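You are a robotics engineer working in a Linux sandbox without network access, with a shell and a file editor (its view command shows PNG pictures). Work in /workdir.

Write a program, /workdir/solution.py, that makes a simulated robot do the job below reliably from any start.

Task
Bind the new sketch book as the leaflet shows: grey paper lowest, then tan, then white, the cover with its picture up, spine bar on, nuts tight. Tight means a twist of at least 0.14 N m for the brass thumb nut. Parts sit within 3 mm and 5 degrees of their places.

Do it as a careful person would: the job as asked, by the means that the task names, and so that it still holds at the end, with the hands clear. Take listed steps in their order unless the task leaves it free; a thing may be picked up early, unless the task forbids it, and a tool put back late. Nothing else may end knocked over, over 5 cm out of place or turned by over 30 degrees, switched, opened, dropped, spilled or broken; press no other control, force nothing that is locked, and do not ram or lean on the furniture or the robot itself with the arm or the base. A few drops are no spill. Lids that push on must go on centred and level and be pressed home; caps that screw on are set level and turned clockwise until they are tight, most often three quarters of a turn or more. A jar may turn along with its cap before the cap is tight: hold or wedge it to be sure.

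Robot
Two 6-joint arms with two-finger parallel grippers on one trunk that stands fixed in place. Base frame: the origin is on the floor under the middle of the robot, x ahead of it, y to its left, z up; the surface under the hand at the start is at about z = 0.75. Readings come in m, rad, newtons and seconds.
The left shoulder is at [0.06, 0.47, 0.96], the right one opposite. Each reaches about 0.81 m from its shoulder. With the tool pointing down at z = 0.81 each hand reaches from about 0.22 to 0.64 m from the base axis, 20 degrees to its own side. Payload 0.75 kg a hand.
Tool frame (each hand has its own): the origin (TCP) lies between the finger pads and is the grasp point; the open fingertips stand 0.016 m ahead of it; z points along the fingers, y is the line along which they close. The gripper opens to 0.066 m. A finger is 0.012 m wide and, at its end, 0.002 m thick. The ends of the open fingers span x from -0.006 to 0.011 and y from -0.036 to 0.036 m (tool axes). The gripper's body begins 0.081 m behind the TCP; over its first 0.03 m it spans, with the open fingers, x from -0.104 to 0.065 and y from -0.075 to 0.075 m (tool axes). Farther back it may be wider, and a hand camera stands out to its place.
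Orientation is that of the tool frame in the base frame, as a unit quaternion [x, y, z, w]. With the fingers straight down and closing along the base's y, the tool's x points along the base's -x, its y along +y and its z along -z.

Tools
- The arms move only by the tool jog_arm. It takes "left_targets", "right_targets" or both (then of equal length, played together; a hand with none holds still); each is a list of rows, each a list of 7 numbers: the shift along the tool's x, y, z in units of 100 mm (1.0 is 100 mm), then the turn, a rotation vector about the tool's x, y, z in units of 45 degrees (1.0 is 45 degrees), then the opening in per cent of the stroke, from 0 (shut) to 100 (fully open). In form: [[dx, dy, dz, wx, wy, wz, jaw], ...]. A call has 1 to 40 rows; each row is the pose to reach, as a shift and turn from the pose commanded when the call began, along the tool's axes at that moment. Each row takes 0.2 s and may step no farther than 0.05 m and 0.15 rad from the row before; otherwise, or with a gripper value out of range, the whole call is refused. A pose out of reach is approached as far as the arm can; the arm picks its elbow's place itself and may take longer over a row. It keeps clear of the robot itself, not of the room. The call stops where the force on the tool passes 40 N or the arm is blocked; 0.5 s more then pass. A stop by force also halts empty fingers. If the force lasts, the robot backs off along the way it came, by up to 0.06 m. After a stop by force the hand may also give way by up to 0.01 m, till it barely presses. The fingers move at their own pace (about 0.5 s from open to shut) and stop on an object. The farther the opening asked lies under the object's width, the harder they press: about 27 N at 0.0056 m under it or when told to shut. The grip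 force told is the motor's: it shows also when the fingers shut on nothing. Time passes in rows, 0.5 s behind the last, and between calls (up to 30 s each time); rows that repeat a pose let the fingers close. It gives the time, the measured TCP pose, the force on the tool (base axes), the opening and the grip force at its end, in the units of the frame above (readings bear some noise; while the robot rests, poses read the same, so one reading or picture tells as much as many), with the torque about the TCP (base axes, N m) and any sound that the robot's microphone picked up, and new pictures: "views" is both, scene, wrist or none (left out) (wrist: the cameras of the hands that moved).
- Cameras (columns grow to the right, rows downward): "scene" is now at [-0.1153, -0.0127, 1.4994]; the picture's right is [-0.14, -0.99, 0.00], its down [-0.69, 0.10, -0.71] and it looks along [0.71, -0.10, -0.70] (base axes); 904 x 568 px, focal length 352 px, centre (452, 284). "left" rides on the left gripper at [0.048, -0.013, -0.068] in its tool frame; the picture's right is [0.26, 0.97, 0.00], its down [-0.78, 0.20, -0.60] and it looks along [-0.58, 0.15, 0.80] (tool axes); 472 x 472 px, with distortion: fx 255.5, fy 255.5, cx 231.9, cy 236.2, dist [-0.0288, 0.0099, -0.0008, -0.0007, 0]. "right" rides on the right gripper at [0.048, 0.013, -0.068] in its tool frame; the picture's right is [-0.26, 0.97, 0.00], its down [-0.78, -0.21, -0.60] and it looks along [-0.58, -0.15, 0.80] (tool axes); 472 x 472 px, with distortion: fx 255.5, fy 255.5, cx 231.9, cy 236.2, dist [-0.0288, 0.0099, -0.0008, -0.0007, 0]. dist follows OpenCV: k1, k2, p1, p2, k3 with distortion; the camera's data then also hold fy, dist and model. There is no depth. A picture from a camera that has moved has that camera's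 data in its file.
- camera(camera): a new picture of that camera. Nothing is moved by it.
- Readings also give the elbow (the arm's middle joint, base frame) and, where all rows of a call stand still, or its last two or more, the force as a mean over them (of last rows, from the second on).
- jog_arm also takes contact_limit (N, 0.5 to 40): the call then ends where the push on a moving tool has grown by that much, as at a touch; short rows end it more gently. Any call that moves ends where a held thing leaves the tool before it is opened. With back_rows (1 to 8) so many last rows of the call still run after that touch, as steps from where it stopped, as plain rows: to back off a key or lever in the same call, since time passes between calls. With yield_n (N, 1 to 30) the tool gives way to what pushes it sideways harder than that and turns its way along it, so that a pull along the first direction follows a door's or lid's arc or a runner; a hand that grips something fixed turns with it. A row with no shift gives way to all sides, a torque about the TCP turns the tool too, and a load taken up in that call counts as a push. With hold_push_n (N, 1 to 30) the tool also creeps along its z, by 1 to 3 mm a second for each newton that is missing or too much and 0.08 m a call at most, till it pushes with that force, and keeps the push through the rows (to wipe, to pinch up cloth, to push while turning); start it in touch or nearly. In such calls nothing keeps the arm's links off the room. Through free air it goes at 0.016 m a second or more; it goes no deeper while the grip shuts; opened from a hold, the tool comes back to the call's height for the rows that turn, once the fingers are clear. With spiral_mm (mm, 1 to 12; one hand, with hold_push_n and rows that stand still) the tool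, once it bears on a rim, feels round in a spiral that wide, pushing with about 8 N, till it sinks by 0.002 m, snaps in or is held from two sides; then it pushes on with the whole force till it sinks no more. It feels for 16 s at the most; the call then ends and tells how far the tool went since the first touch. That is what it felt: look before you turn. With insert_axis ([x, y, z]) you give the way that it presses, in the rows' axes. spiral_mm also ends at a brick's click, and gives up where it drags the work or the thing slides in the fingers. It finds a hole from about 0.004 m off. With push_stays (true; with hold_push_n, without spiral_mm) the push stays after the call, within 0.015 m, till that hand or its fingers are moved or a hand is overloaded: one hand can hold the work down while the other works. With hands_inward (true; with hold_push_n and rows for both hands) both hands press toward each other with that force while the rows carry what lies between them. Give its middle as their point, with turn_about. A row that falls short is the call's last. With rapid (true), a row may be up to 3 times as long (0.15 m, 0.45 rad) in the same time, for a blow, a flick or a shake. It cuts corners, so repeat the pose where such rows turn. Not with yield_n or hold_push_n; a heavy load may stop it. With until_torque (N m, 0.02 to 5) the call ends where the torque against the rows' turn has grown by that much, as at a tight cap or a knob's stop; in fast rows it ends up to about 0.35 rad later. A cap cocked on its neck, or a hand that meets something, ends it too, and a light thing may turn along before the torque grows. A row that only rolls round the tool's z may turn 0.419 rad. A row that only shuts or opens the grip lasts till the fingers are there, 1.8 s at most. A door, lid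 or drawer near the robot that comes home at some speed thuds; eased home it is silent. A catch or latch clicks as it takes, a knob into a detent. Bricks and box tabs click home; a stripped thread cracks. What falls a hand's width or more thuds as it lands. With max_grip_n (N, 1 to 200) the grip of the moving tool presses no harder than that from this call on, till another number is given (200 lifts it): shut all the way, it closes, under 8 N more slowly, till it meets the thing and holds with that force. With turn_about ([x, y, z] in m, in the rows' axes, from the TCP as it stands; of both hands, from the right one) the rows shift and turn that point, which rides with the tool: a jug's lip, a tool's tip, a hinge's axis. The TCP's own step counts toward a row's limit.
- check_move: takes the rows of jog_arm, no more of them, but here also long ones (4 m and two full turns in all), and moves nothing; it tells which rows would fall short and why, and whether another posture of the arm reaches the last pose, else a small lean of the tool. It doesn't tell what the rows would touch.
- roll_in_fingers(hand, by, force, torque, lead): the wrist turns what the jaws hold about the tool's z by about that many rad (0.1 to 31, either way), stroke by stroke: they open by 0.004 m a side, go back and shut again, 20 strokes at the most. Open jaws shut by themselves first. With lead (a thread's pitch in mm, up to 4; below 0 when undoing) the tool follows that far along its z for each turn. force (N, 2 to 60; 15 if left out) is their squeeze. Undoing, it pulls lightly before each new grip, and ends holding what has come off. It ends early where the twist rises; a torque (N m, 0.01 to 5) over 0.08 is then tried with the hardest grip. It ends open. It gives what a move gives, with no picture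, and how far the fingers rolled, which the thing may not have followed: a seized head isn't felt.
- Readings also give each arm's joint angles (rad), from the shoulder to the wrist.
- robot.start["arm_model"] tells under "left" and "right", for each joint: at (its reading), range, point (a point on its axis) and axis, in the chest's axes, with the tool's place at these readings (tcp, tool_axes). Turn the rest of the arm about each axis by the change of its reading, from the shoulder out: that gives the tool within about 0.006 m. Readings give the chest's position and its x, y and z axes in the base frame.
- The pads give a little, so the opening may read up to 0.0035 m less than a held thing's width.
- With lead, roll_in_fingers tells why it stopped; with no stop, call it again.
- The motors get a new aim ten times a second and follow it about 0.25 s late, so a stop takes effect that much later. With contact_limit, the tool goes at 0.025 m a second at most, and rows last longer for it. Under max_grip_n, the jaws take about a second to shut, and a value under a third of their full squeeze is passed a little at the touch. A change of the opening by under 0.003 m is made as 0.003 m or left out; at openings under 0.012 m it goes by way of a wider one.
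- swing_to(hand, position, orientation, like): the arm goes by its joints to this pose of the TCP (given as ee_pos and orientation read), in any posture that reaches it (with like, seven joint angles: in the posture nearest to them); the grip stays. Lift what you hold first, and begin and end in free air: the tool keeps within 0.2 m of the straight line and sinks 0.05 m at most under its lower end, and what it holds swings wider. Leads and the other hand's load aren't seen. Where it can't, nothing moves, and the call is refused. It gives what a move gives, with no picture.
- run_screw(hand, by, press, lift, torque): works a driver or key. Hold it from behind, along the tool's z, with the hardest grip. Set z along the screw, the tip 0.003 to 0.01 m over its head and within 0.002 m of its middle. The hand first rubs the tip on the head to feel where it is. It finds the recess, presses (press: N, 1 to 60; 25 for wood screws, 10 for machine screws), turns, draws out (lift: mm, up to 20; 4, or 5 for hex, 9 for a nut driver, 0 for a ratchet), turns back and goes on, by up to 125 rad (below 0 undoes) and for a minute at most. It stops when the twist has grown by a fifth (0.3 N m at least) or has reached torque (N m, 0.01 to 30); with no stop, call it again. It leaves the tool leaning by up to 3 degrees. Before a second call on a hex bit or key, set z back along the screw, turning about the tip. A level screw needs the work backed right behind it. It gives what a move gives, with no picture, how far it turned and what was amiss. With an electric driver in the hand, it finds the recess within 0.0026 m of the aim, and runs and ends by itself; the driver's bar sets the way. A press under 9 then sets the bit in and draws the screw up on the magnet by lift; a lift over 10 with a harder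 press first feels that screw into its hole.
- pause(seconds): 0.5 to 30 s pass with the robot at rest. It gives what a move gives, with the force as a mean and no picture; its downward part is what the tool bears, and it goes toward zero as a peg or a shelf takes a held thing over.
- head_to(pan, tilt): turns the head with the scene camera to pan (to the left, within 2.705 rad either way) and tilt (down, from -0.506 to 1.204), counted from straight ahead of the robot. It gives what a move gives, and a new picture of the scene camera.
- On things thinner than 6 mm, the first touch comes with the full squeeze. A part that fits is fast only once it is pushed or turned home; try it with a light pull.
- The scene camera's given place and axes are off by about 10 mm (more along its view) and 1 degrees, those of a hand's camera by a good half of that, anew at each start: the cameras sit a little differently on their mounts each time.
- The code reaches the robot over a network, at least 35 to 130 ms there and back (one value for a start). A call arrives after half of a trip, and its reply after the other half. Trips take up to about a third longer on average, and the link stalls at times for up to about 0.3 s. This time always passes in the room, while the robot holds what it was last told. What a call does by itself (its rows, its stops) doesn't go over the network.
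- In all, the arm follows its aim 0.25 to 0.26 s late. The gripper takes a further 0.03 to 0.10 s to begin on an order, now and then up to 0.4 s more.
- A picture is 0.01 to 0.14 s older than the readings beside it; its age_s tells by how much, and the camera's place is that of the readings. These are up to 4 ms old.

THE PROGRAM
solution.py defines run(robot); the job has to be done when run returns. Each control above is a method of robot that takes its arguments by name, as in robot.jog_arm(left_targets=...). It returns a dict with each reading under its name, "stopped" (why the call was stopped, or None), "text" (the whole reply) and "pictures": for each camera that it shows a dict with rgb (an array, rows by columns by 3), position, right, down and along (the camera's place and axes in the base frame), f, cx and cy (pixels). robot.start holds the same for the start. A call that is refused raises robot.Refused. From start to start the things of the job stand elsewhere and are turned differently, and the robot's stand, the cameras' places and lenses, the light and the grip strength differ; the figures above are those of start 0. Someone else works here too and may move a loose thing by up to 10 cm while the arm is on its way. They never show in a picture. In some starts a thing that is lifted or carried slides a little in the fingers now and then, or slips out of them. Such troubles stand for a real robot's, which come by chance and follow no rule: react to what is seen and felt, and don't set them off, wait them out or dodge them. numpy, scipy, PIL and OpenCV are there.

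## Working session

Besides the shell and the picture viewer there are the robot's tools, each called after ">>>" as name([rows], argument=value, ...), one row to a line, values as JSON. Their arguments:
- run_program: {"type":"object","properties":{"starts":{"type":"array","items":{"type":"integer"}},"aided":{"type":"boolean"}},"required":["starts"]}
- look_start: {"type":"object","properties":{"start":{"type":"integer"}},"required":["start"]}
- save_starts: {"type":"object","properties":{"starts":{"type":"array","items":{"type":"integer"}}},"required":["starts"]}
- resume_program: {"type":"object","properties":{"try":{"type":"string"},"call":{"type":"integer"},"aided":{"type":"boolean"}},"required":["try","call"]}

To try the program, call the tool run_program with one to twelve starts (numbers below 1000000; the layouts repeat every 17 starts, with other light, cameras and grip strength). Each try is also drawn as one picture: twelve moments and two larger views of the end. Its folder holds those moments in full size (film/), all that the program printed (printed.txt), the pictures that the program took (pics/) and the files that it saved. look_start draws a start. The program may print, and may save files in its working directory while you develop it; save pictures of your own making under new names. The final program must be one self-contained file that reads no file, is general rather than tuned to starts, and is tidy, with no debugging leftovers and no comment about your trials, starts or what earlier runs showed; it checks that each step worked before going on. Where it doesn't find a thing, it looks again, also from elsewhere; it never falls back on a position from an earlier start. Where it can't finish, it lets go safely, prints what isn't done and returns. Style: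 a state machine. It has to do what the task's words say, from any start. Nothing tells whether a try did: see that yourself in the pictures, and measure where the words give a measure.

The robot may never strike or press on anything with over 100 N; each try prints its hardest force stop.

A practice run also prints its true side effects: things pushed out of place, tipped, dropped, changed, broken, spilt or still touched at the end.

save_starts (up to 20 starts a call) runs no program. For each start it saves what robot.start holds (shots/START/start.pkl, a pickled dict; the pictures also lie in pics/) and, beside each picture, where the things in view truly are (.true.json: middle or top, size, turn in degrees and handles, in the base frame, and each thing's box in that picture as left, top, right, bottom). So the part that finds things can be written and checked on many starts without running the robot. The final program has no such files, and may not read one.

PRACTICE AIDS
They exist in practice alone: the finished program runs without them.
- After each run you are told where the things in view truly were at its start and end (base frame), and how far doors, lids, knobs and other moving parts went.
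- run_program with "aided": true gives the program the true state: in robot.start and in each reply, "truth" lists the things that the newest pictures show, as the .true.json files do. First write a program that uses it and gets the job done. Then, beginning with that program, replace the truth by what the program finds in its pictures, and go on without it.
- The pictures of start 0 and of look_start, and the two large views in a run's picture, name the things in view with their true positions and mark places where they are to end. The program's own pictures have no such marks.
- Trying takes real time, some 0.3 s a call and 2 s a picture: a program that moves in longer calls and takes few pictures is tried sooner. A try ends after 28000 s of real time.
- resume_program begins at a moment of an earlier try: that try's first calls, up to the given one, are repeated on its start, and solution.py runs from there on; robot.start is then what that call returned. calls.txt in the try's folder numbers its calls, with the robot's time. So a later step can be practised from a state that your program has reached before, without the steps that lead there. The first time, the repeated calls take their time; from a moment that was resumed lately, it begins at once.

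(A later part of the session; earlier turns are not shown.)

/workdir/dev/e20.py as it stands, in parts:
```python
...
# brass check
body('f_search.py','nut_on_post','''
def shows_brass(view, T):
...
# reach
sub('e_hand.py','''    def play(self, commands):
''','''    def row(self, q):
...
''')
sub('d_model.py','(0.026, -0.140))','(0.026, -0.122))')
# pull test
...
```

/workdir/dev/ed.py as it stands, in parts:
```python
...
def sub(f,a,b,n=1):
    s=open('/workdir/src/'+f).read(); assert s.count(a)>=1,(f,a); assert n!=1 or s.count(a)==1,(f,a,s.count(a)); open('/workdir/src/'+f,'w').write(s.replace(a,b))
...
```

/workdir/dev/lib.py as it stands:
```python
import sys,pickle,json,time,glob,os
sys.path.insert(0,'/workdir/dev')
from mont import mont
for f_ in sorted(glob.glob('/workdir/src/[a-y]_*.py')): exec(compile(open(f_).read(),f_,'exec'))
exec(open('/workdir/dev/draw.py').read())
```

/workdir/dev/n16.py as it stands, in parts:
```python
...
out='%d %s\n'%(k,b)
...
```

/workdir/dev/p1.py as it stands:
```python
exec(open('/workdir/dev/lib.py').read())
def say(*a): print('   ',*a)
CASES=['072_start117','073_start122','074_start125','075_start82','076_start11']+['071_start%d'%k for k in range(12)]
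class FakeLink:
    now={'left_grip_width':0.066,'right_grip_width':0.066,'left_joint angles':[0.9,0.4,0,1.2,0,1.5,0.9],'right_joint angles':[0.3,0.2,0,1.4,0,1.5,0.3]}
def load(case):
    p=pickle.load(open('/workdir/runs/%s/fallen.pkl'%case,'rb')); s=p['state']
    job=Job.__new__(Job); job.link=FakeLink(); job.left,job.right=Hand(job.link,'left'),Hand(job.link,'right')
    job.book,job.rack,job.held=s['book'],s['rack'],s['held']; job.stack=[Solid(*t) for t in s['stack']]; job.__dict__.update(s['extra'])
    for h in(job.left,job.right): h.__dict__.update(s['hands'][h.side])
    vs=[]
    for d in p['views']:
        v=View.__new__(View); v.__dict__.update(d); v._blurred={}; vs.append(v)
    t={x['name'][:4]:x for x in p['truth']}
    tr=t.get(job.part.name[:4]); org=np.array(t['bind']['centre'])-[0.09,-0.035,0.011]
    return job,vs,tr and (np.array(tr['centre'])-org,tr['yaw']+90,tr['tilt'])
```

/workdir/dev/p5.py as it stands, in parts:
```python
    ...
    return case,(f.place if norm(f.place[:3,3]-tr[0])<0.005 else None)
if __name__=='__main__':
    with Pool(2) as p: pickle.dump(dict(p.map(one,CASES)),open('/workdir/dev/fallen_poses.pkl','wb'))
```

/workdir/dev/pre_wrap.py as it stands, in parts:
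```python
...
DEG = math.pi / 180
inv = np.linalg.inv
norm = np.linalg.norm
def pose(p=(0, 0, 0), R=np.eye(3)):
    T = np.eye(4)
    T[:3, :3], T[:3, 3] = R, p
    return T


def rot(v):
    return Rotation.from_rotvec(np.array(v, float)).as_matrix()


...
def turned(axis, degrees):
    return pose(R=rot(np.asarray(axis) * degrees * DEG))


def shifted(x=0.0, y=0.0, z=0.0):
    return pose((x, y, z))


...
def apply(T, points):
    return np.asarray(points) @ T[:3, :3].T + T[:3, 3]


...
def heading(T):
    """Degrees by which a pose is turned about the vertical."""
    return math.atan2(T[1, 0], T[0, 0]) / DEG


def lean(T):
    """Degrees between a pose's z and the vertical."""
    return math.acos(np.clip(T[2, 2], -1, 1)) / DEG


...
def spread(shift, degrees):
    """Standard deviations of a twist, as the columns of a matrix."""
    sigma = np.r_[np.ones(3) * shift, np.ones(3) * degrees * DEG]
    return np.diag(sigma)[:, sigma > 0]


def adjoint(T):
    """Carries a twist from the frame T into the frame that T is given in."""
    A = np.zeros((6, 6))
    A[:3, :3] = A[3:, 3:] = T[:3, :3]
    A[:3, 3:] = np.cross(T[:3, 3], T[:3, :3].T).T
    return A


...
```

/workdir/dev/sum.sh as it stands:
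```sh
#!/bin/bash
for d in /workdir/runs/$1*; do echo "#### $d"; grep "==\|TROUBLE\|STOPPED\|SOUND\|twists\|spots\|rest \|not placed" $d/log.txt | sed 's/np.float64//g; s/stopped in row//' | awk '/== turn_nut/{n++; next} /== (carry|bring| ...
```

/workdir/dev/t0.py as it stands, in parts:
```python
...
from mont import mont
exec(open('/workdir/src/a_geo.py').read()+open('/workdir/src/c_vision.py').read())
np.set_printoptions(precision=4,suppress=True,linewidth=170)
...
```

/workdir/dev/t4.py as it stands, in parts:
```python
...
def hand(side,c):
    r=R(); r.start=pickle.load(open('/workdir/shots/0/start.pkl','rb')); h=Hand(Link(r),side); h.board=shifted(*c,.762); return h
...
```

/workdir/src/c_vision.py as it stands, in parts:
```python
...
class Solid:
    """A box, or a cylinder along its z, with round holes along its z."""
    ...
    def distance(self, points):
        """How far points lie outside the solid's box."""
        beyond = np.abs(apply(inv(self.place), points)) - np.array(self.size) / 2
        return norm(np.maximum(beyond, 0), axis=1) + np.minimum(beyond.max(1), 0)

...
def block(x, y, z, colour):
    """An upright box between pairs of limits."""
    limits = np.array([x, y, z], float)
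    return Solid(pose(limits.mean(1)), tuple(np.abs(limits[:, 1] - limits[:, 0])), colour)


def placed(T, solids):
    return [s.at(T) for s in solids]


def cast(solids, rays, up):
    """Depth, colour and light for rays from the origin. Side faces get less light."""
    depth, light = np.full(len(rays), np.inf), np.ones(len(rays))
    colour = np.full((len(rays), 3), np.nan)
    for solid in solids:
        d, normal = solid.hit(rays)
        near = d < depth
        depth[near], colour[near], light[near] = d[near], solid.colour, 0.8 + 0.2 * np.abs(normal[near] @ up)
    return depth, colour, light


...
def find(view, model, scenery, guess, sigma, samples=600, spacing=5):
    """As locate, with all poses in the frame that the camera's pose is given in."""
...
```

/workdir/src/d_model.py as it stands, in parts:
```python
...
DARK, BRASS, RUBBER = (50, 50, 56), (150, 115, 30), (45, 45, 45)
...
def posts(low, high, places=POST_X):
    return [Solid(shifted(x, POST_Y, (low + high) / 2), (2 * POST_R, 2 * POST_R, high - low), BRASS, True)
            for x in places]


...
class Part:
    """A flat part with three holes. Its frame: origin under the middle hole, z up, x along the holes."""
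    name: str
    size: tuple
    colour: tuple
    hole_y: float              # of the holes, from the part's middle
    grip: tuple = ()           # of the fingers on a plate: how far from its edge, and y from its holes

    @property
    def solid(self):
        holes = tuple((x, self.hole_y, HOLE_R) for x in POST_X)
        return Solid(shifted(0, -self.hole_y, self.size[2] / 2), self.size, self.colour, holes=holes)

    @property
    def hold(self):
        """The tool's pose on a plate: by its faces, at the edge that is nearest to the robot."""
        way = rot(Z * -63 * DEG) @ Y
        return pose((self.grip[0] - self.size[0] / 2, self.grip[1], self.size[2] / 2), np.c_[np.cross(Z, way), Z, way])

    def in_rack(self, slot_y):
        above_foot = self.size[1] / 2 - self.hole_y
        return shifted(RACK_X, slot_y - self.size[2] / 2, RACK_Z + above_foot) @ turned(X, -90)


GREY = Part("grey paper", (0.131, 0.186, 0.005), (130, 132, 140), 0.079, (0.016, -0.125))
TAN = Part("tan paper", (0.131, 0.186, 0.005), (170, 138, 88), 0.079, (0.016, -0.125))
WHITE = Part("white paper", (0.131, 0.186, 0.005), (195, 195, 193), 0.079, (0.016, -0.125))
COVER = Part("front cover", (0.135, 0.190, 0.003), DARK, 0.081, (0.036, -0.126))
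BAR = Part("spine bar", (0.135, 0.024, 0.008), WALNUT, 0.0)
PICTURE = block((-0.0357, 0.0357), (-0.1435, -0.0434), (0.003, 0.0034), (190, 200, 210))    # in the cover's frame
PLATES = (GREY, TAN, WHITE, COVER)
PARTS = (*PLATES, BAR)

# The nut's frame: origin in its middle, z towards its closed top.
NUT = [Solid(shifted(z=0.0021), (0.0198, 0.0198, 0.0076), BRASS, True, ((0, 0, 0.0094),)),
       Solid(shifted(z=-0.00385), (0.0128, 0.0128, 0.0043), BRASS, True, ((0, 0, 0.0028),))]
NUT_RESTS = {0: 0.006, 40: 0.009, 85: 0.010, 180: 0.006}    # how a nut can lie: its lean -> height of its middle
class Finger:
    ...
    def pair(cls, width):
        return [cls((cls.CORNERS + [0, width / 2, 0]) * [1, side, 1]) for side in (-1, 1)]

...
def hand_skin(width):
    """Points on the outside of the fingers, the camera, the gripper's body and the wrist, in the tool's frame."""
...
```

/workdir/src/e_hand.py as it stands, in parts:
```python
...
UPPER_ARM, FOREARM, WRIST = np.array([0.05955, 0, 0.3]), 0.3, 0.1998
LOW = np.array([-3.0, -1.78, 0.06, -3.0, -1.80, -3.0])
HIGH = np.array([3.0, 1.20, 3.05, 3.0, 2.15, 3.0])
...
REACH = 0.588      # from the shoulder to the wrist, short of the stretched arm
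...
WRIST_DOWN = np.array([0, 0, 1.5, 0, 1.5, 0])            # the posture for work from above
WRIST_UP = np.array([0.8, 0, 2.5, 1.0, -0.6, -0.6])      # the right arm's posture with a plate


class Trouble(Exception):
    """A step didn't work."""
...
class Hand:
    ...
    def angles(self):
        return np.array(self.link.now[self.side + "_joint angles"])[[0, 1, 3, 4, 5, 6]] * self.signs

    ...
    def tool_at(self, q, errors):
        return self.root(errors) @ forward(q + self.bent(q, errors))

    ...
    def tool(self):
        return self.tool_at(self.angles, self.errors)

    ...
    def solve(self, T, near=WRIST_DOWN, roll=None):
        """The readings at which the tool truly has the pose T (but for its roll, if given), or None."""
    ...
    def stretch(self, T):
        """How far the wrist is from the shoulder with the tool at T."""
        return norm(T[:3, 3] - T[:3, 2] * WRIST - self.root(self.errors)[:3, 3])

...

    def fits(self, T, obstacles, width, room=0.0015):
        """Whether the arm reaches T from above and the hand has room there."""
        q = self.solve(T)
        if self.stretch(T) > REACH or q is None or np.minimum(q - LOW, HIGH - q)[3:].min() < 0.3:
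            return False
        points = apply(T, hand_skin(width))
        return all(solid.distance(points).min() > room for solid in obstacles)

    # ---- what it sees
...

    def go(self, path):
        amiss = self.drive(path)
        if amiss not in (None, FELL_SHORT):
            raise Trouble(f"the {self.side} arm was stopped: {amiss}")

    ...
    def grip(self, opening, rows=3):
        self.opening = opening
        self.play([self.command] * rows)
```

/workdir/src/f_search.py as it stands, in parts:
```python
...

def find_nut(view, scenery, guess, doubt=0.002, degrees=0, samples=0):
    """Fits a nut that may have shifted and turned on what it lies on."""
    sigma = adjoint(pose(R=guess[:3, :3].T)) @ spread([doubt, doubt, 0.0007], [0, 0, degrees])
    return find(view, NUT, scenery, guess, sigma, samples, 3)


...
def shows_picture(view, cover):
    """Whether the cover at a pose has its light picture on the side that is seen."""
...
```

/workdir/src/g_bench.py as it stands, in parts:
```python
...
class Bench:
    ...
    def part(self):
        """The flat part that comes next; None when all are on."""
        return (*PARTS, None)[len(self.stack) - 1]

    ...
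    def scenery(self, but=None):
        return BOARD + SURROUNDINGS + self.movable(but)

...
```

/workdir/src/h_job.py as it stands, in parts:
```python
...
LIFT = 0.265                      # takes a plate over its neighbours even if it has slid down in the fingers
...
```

```bash
cd /workdir && cat dev/ed.py dev/x3.py dev/embed.py && cat > dev/p7.py <<'E'
exec(open('/workdir/dev/p1.py').read())
P=pickle.load(open('/workdir/dev/fallen_poses.pkl','rb'))
def hold_at(part,x,y,degrees):
    way=rot(Z*degrees*DEG)@Y
    return pose((x,y,part.size[2]/2),np.c_[np.cross(Z,way),Z,way])
def holds(part):
    corner=np.array([-part.size[0]/2,-part.hole_y-part.size[1]/2])
    for edge,inwards in ((X,0),(Y,-90)):
        for s,turn in itertools.product(np.arange(0.015,edge@part.size-0.01,0.02),range(-45,46,15)):
            H=hold_at(part,*(corner+s*edge[:2]),inwards+turn)@shifted(z=0.008)
            tip=(H@shifted(z=0.016))[:2,3]-corner
            if min(*tip,*(part.size[:2]-tip))>0.012: yield H,inwards,s,turn
def gap(job,pts): return min(s.distance(pts).min() for s in job.scenery())
CARRY=shifted(-0.01,-0.12,LIFT)@turned(X,-70)
for case,T in P.items():
    if T is None: continue
    job,vs,tr=load(case); hand=job.right; part=job.part; t=part.size[2]
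    if tr[2]>90 and abs(heading(T))<90: T=T@turned(Z,180)
    sides=[T@turned(Y,f)@inv(part.solid.place) for f in ((0,180) if part is not COVER else (180*(tr[2]>90),))]
    opts=[]
    for place in sides:
        sign=np.sign(place[2,2])
        for (H,inw,s,turn),pitch in itertools.product(holds(part),range(0,51,10)):
            G=place@H@shifted(z=0.004)@turned(X,sign*pitch)@shifted(z=-0.004); w=0.024*math.tan(pitch*DEG)+t/math.cos(pitch*DEG)+0.008
            opts.append((pitch+0.1*abs(turn)+100*norm((H-part.hold)[:3,3]),G,H,w,(int(sign),inw,round(s*1000),turn,pitch)))
    opts.sort(key=lambda o:o[0]); n=0
    print(case,part.name,len(opts))
    outline=apply(part.solid.place,np.stack(np.meshgrid(*[np.linspace(-.5,.5,k)*d for k,d in zip((8,10,1),part.size)]),-1).reshape(-1,3))
    for c,G,H,w,info in opts:
        if hand.stretch(G@shifted(z=-0.03))>REACH or apply(hand.board,G[:3,3]-G[:3,2]*WRIST)[0]<0.2: continue
        B=G@shifted(z=-0.035)
        for near in (WRIST_UP,WRIST_DOWN):
            q=hand.solve(G,near)
            if q is not None and np.minimum(q-LOW,HIGH-q)[3:].min()>0.3: break
        else: continue
        g=min(gap(job,apply(U,hand_skin(w))) for U in (G,))
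        if g<0.0015: continue
        g2=min(gap(job,apply(U,hand_skin(w))) for U in (B,shifted(z=0.04)@B,shifted(z=0.08)@B,shifted(z=0.12)@B))
        if g2<0.0015: continue
        zs=[z for z in np.arange(0,0.3,0.02) if hand.stretch(shifted(z=z)@G)<REACH+0.005 and hand.solve(shifted(z=z)@G,q) is not None and G[2,3]+z<0.32]
        top=shifted(z=zs[-1])@G; qt=q
        for z in zs: qt=hand.solve(shifted(z=z)@G,qt) if hand.solve(shifted(z=z)@G,qt) is not None else qt
        qc=hand.solve(CARRY@H,WRIST_UP)
        if qc is None: txt='no carry'
        else:
            gs=[gap(job,apply(hand.tool_at(u,hand.errors)@inv(H),outline)) for u in np.linspace(qt,qc,15)]
            txt='qc %s gap %.0f'%(qc.round(1),min(gs)*1000)
        print('    %.0f'%c,info,'room %.0f %.0f'%(g*1000,g2*1000),q.round(1),'top %.2f'%top[2,3],txt)
        n+=1
        if n>3: break
E
time python dev/p7.py
```

```text
import re
def sub(f,a,b,n=1):
    s=open('/workdir/src/'+f).read(); assert s.count(a)>=1,(f,a); assert n!=1 or s.count(a)==1,(f,a,s.count(a)); open('/workdir/src/'+f,'w').write(s.replace(a,b))
def body(f,name,new,indent='    '):
    s=open('/workdir/src/'+f).read()
    m=re.search(r'^%sdef %s\(.*?(?=\n\n%s(def |@|# ----)|\n\n\n|\Z)'%(indent,name,indent),s,re.S|re.M); assert m,name
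    open('/workdir/src/'+f,'w').write(s[:m.start()]+new.strip('\n')+('\n' if m.end()==len(s) else '')+s[m.end():])
def run(robot):
    job=Job(robot); DBG['link']=job.link; restore(job,STATE); truth_hook(); DBG['until']=UNTIL; DBG['maxn']=MAXN
    job.find_board=getattr(job,FROM or STATE_NAME)
    try: job.run()
    finally: dump()
# embed.py RUN CALL -> dev/st.py
import sys,glob,base64,zlib
d=sorted(glob.glob('/workdir/runs/%s*'%sys.argv[1]))[0]; n=int(sys.argv[2])
open('/workdir/dev/st.py','w').write("import base64,zlib\nSTATE,STATE_NAME=pickle.loads(zlib.decompress(base64.b64decode(%r)))\nDBG['calls']=%d\n"%(base64.b64encode(zlib.compress(open(d+'/state%03d.pkl'%n,'rb').read())).decode(),n))
072_start117 grey paper 1104
    12 (-1, 0, 95, 30, 0) room 10 35 [ 0.1  0.3  2.8 -0.9 -1.3 -2.3] top 0.31 no carry
    12 (-1, 0, 115, 15, 0) room 14 25 [0.  0.2 2.8 1.8 1.1 1.1] top 0.30 no carry
    20 (-1, 0, 75, 30, 10) room 2 22 [ 0.2  0.1  2.8 -0.7 -1.  -2.1] top 0.32 no carry
    20 (-1, 0, 95, 15, 10) room 6 12 [0.1 0.  2.7 1.9 0.9 1.3] top 0.31 no carry
073_start122 front cover 564
    49 (1, 0, 115, 0, 40) room 2 15 [ 0.4  0.7  1.8  1.4  0.9 -1.3] top 0.31 no carry
    50 (1, 0, 115, 15, 40) room 2 19 [ 0.4  0.7  1.6  1.1  1.  -1.2] top 0.31 no carry
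    53 (1, 0, 115, 45, 40) room 2 27 [ 0.5  0.8  1.2  0.6  1.3 -1.1] top 0.31 no carry
    59 (1, 0, 115, 0, 50) room 3 17 [ 0.5  0.6  1.8  1.3  0.7 -1.1] top 0.31 no carry
074_start125 white paper 1104
    34 (-1, 0, 35, 0, 30) room 2 23 [-0.2  0.5  2.7 -1.2 -1.1 -2. ] top 0.31 qc [0.4 0.1 1.1 0.3 1.8 0.5] gap 72
    36 (-1, 0, 35, -15, 30) room 6 22 [-0.2  0.5  2.6  1.6  1.   1.3] top 0.31 qc [ 0.5 -0.1  1.4  0.1  1.5  0.5] gap 63
    37 (-1, 0, 55, -15, 30) room 3 24 [-0.2  0.5  2.7  1.7  1.   1.2] top 0.31 qc [ 0.4 -0.1  1.3  0.2  1.5  0.5] gap 85
    38 (1, 0, 75, 15, 30) room 2 21 [-0.2  0.5  2.7  1.7  1.  -1.9] top 0.31 no carry
075_start82 front cover 564
    24 (1, -90, 55, -15, 20) room 16 33 [ 1.3  1.   1.3 -1.1  1.6 -2.4] top 0.30 qc [ 1.2  0.3  1.7  1.2 -1.4 -0.7] gap 51
    25 (1, -90, 35, -15, 20) room 15 36 [ 1.3  0.9  1.4 -1.1  1.6 -2.3] top 0.30 qc [ 1.2  0.3  1.7  1.2 -1.4 -0.8] gap 64
    25 (1, -90, 75, -15, 20) room 12 32 [ 1.3  1.1  1.2 -1.1  1.6 -2.4] top 0.30 qc [ 1.2  0.3  1.7  1.2 -1.4 -0.7] gap 38
    25 (1, -90, 95, 0, 20) room 17 38 [ 1.3  1.   1.3  1.9 -1.4  0.7] top 0.30 qc [ 1.2  0.3  1.8  1.4 -1.2 -0.8] gap 190
076_start11 tan paper 1104
071_start0 tan paper 1104
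    21 (-1, -90, 55, 0, 20) room 7 23 [ 1.   0.6  2.3  0.6 -1.  -1.6] top 0.32 qc [ 1.  -0.1  2.1  1.4 -1.  -0.7] gap 35
    21 (-1, -90, 35, 0, 20) room 7 29 [ 1.1  0.7  2.2  0.7 -1.  -1.7] top 0.32 qc [ 1.  -0.1  2.1  1.4 -1.  -0.7] gap 30
    23 (-1, -90, 75, 0, 20) room 3 20 [ 1.   0.6  2.3  0.5 -1.  -1.6] top 0.32 qc [ 1.  -0.   2.1  1.4 -1.1 -0.6] gap 41
    25 (-1, -90, 75, 15, 20) room 7 29 [ 1.1  0.7  2.2  1.  -1.  -1.7] top 0.32 qc [ 1.  -0.1  2.   1.7 -0.8 -0.9] gap 57
071_start2 white paper 1104
    46 (-1, -90, 35, 45, 40) room 4 30 [ 1.3  1.   1.1  2.3 -1.5 -2.5] top 0.22 qc [ 0.8  0.   1.5  2.7 -1.  -2.1] gap 81
    47 (-1, -90, 15, 45, 40) room 7 33 [ 1.3  1.1  1.  -0.8  1.5  0.6] top 0.26 qc [ 0.8  0.   1.4  2.7 -1.  -2.1] gap 44
    51 (-1, -90, 55, 0, 50) room 5 32 [ 1.3  0.7  1.8  1.9 -0.7 -2.6] top 0.28 qc [ 1.   0.1  1.8  1.3 -1.1 -0.8] gap 122
    51 (-1, -90, 35, 0, 50) room 8 35 [ 1.3  0.7  1.7 -1.2  0.7  0.4] top 0.28 qc [ 1.   0.1  1.8  1.4 -1.1 -0.9] gap 111
071_start3 front cover 564
    59 (-1, 0, 95, -15, 50) room 13 35 [ 1.3  1.1  0.8  2.2 -1.4 -2.4] top 0.20 no carry
071_start4 front cover 564
    39 (-1, 0, 95, -15, 30) room 7 23 [ 1.3  1.1  1.  -1.1  1.6  0.9] top 0.31 no carry
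    41 (-1, 0, 115, -15, 30) room 6 29 [ 1.3  1.2  0.9 -1.1  1.7  0.9] top 0.30 no carry
    47 (-1, 0, 95, 0, 40) room 8 28 [ 1.3  1.1  0.9 -0.9  1.6  1. ] top 0.25 no carry
    49 (-1, 0, 95, -15, 40) room 9 27 [ 1.3  1.   1.2  2.1 -1.5 -2.2] top 0.29 no carry
071_start5 tan paper 1104
    34 (-1, -90, 55, -30, 30) room 10 33 [ 1.2  0.8  1.5  1.5 -0.7 -2.5] top 0.32 qc [ 1.2  0.4  1.7  1.1 -1.7 -0.6] gap 106
    35 (-1, -90, 35, -30, 30) room 10 33 [ 1.2  0.9  1.4  1.6 -0.7 -2.6] top 0.32 qc [ 1.1  0.4  1.7  1.1 -1.7 -0.6] gap 106
    36 (-1, -90, 55, -45, 30) room 11 33 [ 1.2  0.8  1.7  1.  -0.5 -2.2] top 0.32 no carry
    36 (-1, -90, 75, -30, 30) room 11 33 [ 1.2  0.8  1.6  1.4 -0.7 -2.4] top 0.32 qc [ 1.2  0.5  1.7  1.1 -1.7 -0.6] gap 81
071_start7 grey paper 1104
    57 (1, -90, 75, -45, 50) room 3 26 [ 0.7  1.1  0.7  0.6  1.3 -0.6] top 0.10 no carry
    59 (1, -90, 95, -45, 50) room 3 7 [ 0.7  1.   0.8  0.6  1.3 -0.7] top 0.14 no carry
    60 (1, 0, 55, 45, 50) room 4 31 [ 1.3  1.1  0.9  2.1 -1.3  0.7] top 0.26 no carry
    61 (1, 0, 75, 45, 50) room 5 23 [ 1.3  1.1  1.   2.1 -1.2  0.8] top 0.29 no carry
071_start8 grey paper 1104
    33 (1, -90, 55, -15, 30) room 9 28 [ 1.2  0.9  1.5  2.1 -1.3  0.9] top 0.31 qc [ 1.1  0.2  1.9  1.2 -1.5 -0.6] gap 53
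    33 (1, -90, 75, 0, 30) room 9 29 [ 1.2  0.8  1.6  1.9 -1.1  0.9] top 0.31 qc [ 1.1  0.1  2.   1.4 -1.2 -0.7] gap 54
    33 (1, -90, 35, -15, 30) room 7 26 [ 1.2  0.8  1.6  2.1 -1.3  0.9] top 0.31 qc [ 1.1  0.1  1.9  1.2 -1.4 -0.6] gap 55
    34 (1, -90, 55, -30, 30) room 9 28 [ 1.2  1.   1.2 -0.9  1.5 -2.3] top 0.31 qc [ 1.1  0.3  1.9  1.1 -1.7 -0.5] gap 55
071_start9 front cover 564
    38 (-1, -90, 55, 45, 30) room 22 42 [ 1.3  1.1  1.  -0.8  1.8  0.7] top 0.28 qc [ 0.9 -0.3  1.9  2.6 -0.9 -1.9] gap 41
    39 (-1, -90, 75, 45, 30) room 21 41 [ 1.3  1.   1.2 -0.8  1.7  0.8] top 0.30 qc [ 1.  -0.3  1.9  2.5 -0.8 -1.8] gap 63
    40 (-1, -90, 95, 45, 30) room 21 41 [ 1.3  0.9  1.3 -0.8  1.7  0.8] top 0.30 qc [ 1.  -0.3  1.9  2.5 -0.8 -1.8] gap 67
    42 (-1, -90, 115, 45, 30) room 21 41 [ 1.3  0.9  1.4 -0.8  1.6  0.9] top 0.30 qc [ 1.  -0.2  2.   2.4 -0.8 -1.7] gap 73
071_start10 front cover 564
    28 (-1, -90, 55, -45, 20) room 2 14 [ 1.2  0.7  2.   0.6 -0.8 -1.8] top 0.30 no carry
    28 (-1, -90, 35, -45, 20) room 2 14 [ 1.2  0.7  1.9  0.6 -0.8 -1.9] top 0.30 no carry
    32 (-1, -90, 115, 45, 20) room 2 14 [ 1.3  1.1  1.  -0.9  1.8  0.8] top 0.30 qc [ 1.1 -0.1  1.8  2.4 -0.8 -1.6] gap 49
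    34 (-1, -90, 135, 45, 20) room 2 14 [ 1.3  1.   1.2 -0.9  1.8  0.8] top 0.30 qc [ 1.1 -0.1  1.9  2.4 -0.8 -1.5] gap 56
071_start11 grey paper 1104
real	0m17.992s
user	0m17.948s
sys	0m0.104s
```

```bash
cd /workdir && cp -r src src_old10 && cat > dev/w5.py <<'E'
exec(open('dev/ed.py').read())
# ---- model
sub('d_model.py','''    @property
    def hold(self):
        """The tool's pose on a plate: by its faces, at the edge that is nearest to the robot."""
        way = rot(Z * -63 * DEG) @ Y
        return pose((self.grip[0] - self.size[0] / 2, self.grip[1], self.size[2] / 2), np.c_[np.cross(Z, way), Z, way])
''','''    @property
    def corner(self):
        """Where the free end meets the edge that is to be nearest to the robot."""
        return np.array([-self.size[0] / 2, -self.hole_y - self.size[1] / 2])

    def hold_at(self, place, degrees):
        """The tool's pose that holds a plate by its faces. At 0 degrees the fingers point towards the holes."""
        return shifted(*place, self.size[2] / 2) @ turned(Z, degrees) @ pose(R=np.c_[-X, Z, Y])

    @property
    def hold(self):
        """The hold with which a plate goes onto the posts."""
        return self.hold_at((self.corner[0] + self.grip[0], self.grip[1]), -63)

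    def makeshift_holds(self):
        """Holds along the two edges at the corner, from where the fingers can slide to the proper one."""
        for edge, inwards in ((X, 0), (Y, -90)):
            for along, turn in itertools.product(np.arange(0.015, edge @ self.size - 0.01, 0.02), range(-45, 46, 15)):
                T = self.hold_at(self.corner + along * edge[:2], inwards + turn) @ shifted(z=0.008)
                tips = apply(T, 0.016 * Z)[:2] - self.corner
                if min(*tips, *(self.size[:2] - tips)) > 0.012:
                    yield T

    def face(self):
        """A grid of points over the part."""
        axes = [np.linspace(-length / 2, length / 2, 9) for length in self.size[:2]]
        return apply(self.solid.place, np.stack(np.meshgrid(*axes, 0), -1).reshape(-1, 3))
''')
sub('c_vision.py','''def cast(solids, rays, up):''','''def clearance(solids, points):
    """How far each point is from the nearest solid."""
    return np.min([solid.distance(points) for solid in solids], 0)


def cast(solids, rays, up):''')
# ---- hand
sub('e_hand.py','''    def fits(self, T, obstacles, width, room=0.0015):
        """Whether the arm reaches T from above and the hand has room there."""
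        q = self.solve(T)
        if self.stretch(T) > REACH or q is None or np.minimum(q - LOW, HIGH - q)[3:].min() < 0.3:
            return False
        points = apply(T, hand_skin(width))
        return all(solid.distance(points).min() > room for solid in obstacles)
''','''    def fits(self, T, obstacles, width, near=WRIST_DOWN):
        """Whether the arm reaches T in about this posture, and the hand has room there."""
        q = self.solve(T, near)
        if self.stretch(T) > REACH or q is None or np.minimum(q - LOW, HIGH - q)[3:].min() < 0.3:
            return False
        points = apply(T, hand_skin(width))
        return all(solid.distance(points).min() > 0.0015 for solid in obstacles)
''')
sub('e_hand.py','''    def go(self, path):''','''    def route(self, goal, obstacles, load=np.zeros((0, 3))):
        """Goes to other joint angles by the roomiest of many ways. `load`: points of what it holds, from the tool."""
        if goal is None:
            raise Trouble(f"the {self.side} arm has no posture for where it is to go")
        points, rng = np.vstack([hand_skin(self.width)[::7], load]), np.random.default_rng(0)
        obstacles, ways = obstacles + placed(inv(self.board), TRUNK), []
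        for scatter in np.linspace(0, 0.8, 120):
            via = np.clip((self.angles + goal) / 2 + scatter * rng.normal(size=6) * [0.4, 0.5, 0.6, 1, 1, 1], LOW, HIGH)
            path = np.vstack([np.linspace(self.angles, via, 11)[1:], np.linspace(via, goal, 11)[1:]])
            swept = np.vstack([apply(self.tool_at(q, self.errors), points) for q in path])
            room = clearance(obstacles, swept).reshape(len(path), -1).min(1)
            ways.append((norm(np.maximum(0.05 - room, 0)) + 0.02 * scatter, room.min(), path))
        _, room, path = min(ways, key=lambda way: way[0])
        say('route', self.angles.round(1), path[9].round(1), goal.round(1), 'room %.0f' % (room * 1000))
        if room < 0.005:
            raise Trouble(f"the {self.side} hand has no free way")
        self.go(path)
        if np.abs(self.angles - goal).max() > 0.3:
            raise Trouble(f"the {self.side} arm hasn't got into its posture")

    def go(self, path):''')
sub('e_hand.py','''WRIST_UP = np.array([0.8, 0, 2.5, 1.0, -0.6, -0.6])      # the right arm's posture with a plate
''','''WRIST_UP = np.array([0.8, 0, 2.5, 1.0, -0.6, -0.6])      # the right arm's posture with a plate
TRUNK = [block((-0.3, 0.17), (-0.25, 0.25), (0, 1.7), DARK), block((-0.3, 0.13), (-0.56, 0.56), (0.8, 1.06), DARK)]
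''')
# ---- search
sub('f_search.py','''def find_nut(view, scenery''','''def spot_plate(views, scenery, part, around):
    """The pose of a fallen plate, with z out of its upper face, on which the newest picture and another agree."""
    blank, found = Solid(np.eye(4), part.size, part.colour), []
    for (view, other), way in itertools.product(((views[-1], views[-2]), (views[-2], views[-1])), range(0, 180, 45)):
        sigma = adjoint(turned(Z, -way)) @ spread([0.03, 0.035, 0.012], [10, 12, 15])
        fit = find(view, [blank], scenery, shifted(*around, 0.035) @ turned(Y, -12) @ turned(Z, way), sigma, 20000)
        check = find(other, [blank], scenery, fit.place, spread(0.002, 1), 300)
        apart = [norm((fit.place - solid.place)[:3, 3]) for solid in scenery]
        if norm((fit.place - check.place)[:3, 3]) < 0.006 and min(apart) > 0.012:
            found.append((min(fit.merit, check.merit), max(fit, check, key=lambda fit: fit.count).place))
    merit, middle = max(found, key=lambda pair: pair[0], default=(0, None))
    say('fallen', sorted(round(m, 2) for m, _ in found))
    if merit < 0.6:
        return None
    ends = [middle @ turned(Z, degrees) @ inv(part.solid.place) for degrees in (0, 180)]
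    return max(ends, key=lambda T: sum(find(view, [part.solid], scenery, T, spread(0.001, 0.5), 0).count
                                       for view in views))


def find_nut(view, scenery''')
E
python dev/w5.py && cat > dev/p8.py <<'E'
exec(open('/workdir/dev/p1.py').read())
from multiprocessing import Pool
def one(case):
    job,vs,tr=load(case); out=[]
    global say
    say=lambda *a: out.append(' '.join(map(str,a)))
    t=time.time(); T=spot_plate([vs[0],vs[2]],job.scenery(),job.part,(-0.07,-0.13))
    txt='%s %s %s %s'%(case,job.part.name,tr[1:],out)
    if T is not None:
        txt+=' yaw %.0f lean %.0f err %.0f t %.0f'%(heading(T),lean(T),norm((T@job.part.solid.place)[:3,3]-tr[0])*1000,time.time()-t)
        if job.part is COVER: txt+=' pic %s'%[shows_picture(v,T) for v in (vs[0],vs[2])]
    return txt
if __name__=='__main__':
    with Pool(2) as p:
        for t in p.map(one,CASES): print(t.replace('np.float64',''))
E
OMP_NUM_THREADS=1 python dev/p8.py
```

```text
072_start117 grey paper (-7.0, 40) ['fallen [(0.2), (0.3), (0.3), (0.33), (0.41), (0.42), (0.46), (0.46)]']
073_start122 front cover (18.0, 24) ['fallen [(0.21), (0.4), (0.43), (0.97), (0.98), (0.98), (0.99)]'] yaw 18 lean 25 err 2 t 5 pic [np.True_, np.True_]
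074_start125 white paper (-26.0, 16) ['fallen [(0.16), (0.3), (0.35), (0.36), (0.96), (0.97), (0.97), (0.98)]'] yaw -26 lean 16 err 1 t 6
075_start82 front cover (-22.0, 3) ['fallen [(0.14), (0.31), (0.55), (0.6), (0.95), (0.97), (0.97), (0.97)]'] yaw -22 lean 4 err 1 t 6 pic [np.True_, np.True_]
076_start11 tan paper (-11.0, 16) ['fallen [(0.43), (0.46), (0.47), (0.48), (0.95), (0.96), (0.98), (0.98)]'] yaw -12 lean 16 err 0 t 5
071_start0 tan paper (211.0, 180) ['fallen [(0.2), (0.26), (0.89), (0.91), (0.92), (0.93)]'] yaw -149 lean 0 err 0 t 6
071_start1 grey paper (250.0, 100) ['fallen [(0.0), (0.0), (0.0), (0.01), (0.01), (0.03), (0.4)]']
071_start2 white paper (190.0, 180) ['fallen [(0.17), (0.18), (0.87), (0.91), (0.93), (0.95), (0.96)]'] yaw -170 lean 1 err 1 t 6
071_start3 front cover (213.0, 158) ['fallen [(0.02), (0.07), (0.08), (0.37), (0.9), (0.91), (0.92), (0.92)]'] yaw -147 lean 23 err 1 t 5 pic [np.False_, np.False_]
071_start4 front cover (212.0, 160) ['fallen [(0.33), (0.34), (0.34), (0.4), (0.87), (0.88), (0.89), (0.89)]'] yaw -147 lean 20 err 2 t 6 pic [np.False_, np.False_]
071_start5 tan paper (173.0, 180) ['fallen [(0.27), (0.28), (0.45), (0.53), (0.7), (0.88), (0.9), (0.91)]'] yaw 173 lean 1 err 1 t 6
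071_start6 tan paper (45.0, 75) ['fallen [(0.05), (0.11), (0.23), (0.33), (0.36), (0.37), (0.44), (0.46)]']
071_start7 grey paper (201.0, 156) ['fallen [(-0.0), (0.09), (0.38), (0.94), (0.98), (0.98), (0.98)]'] yaw -159 lean 24 err 1 t 5
071_start8 grey paper (-17.0, 5) ['fallen [(0.34), (0.42), (0.42), (0.54), (0.68), (0.69), (0.85), (0.86)]'] yaw -17 lean 5 err 1 t 5
071_start9 front cover (178.0, 180) ['fallen [(0.01), (0.55), (0.56), (0.74), (0.95), (0.96), (0.97), (0.98)]'] yaw 178 lean 0 err 1 t 5 pic [np.False_, np.False_]
071_start10 front cover (178.0, 180) ['fallen [(0.26), (0.37), (0.55), (0.58), (0.96), (0.96), (0.98), (0.98)]'] yaw 178 lean 0 err 1 t 5 pic [np.False_, np.False_]
071_start11 grey paper (-13.0, 18) ['fallen [(0.07), (0.1), (0.17), (0.56), (0.88), (0.89), (0.9), (0.9)]'] yaw -15 lean 18 err 0 t 5
```

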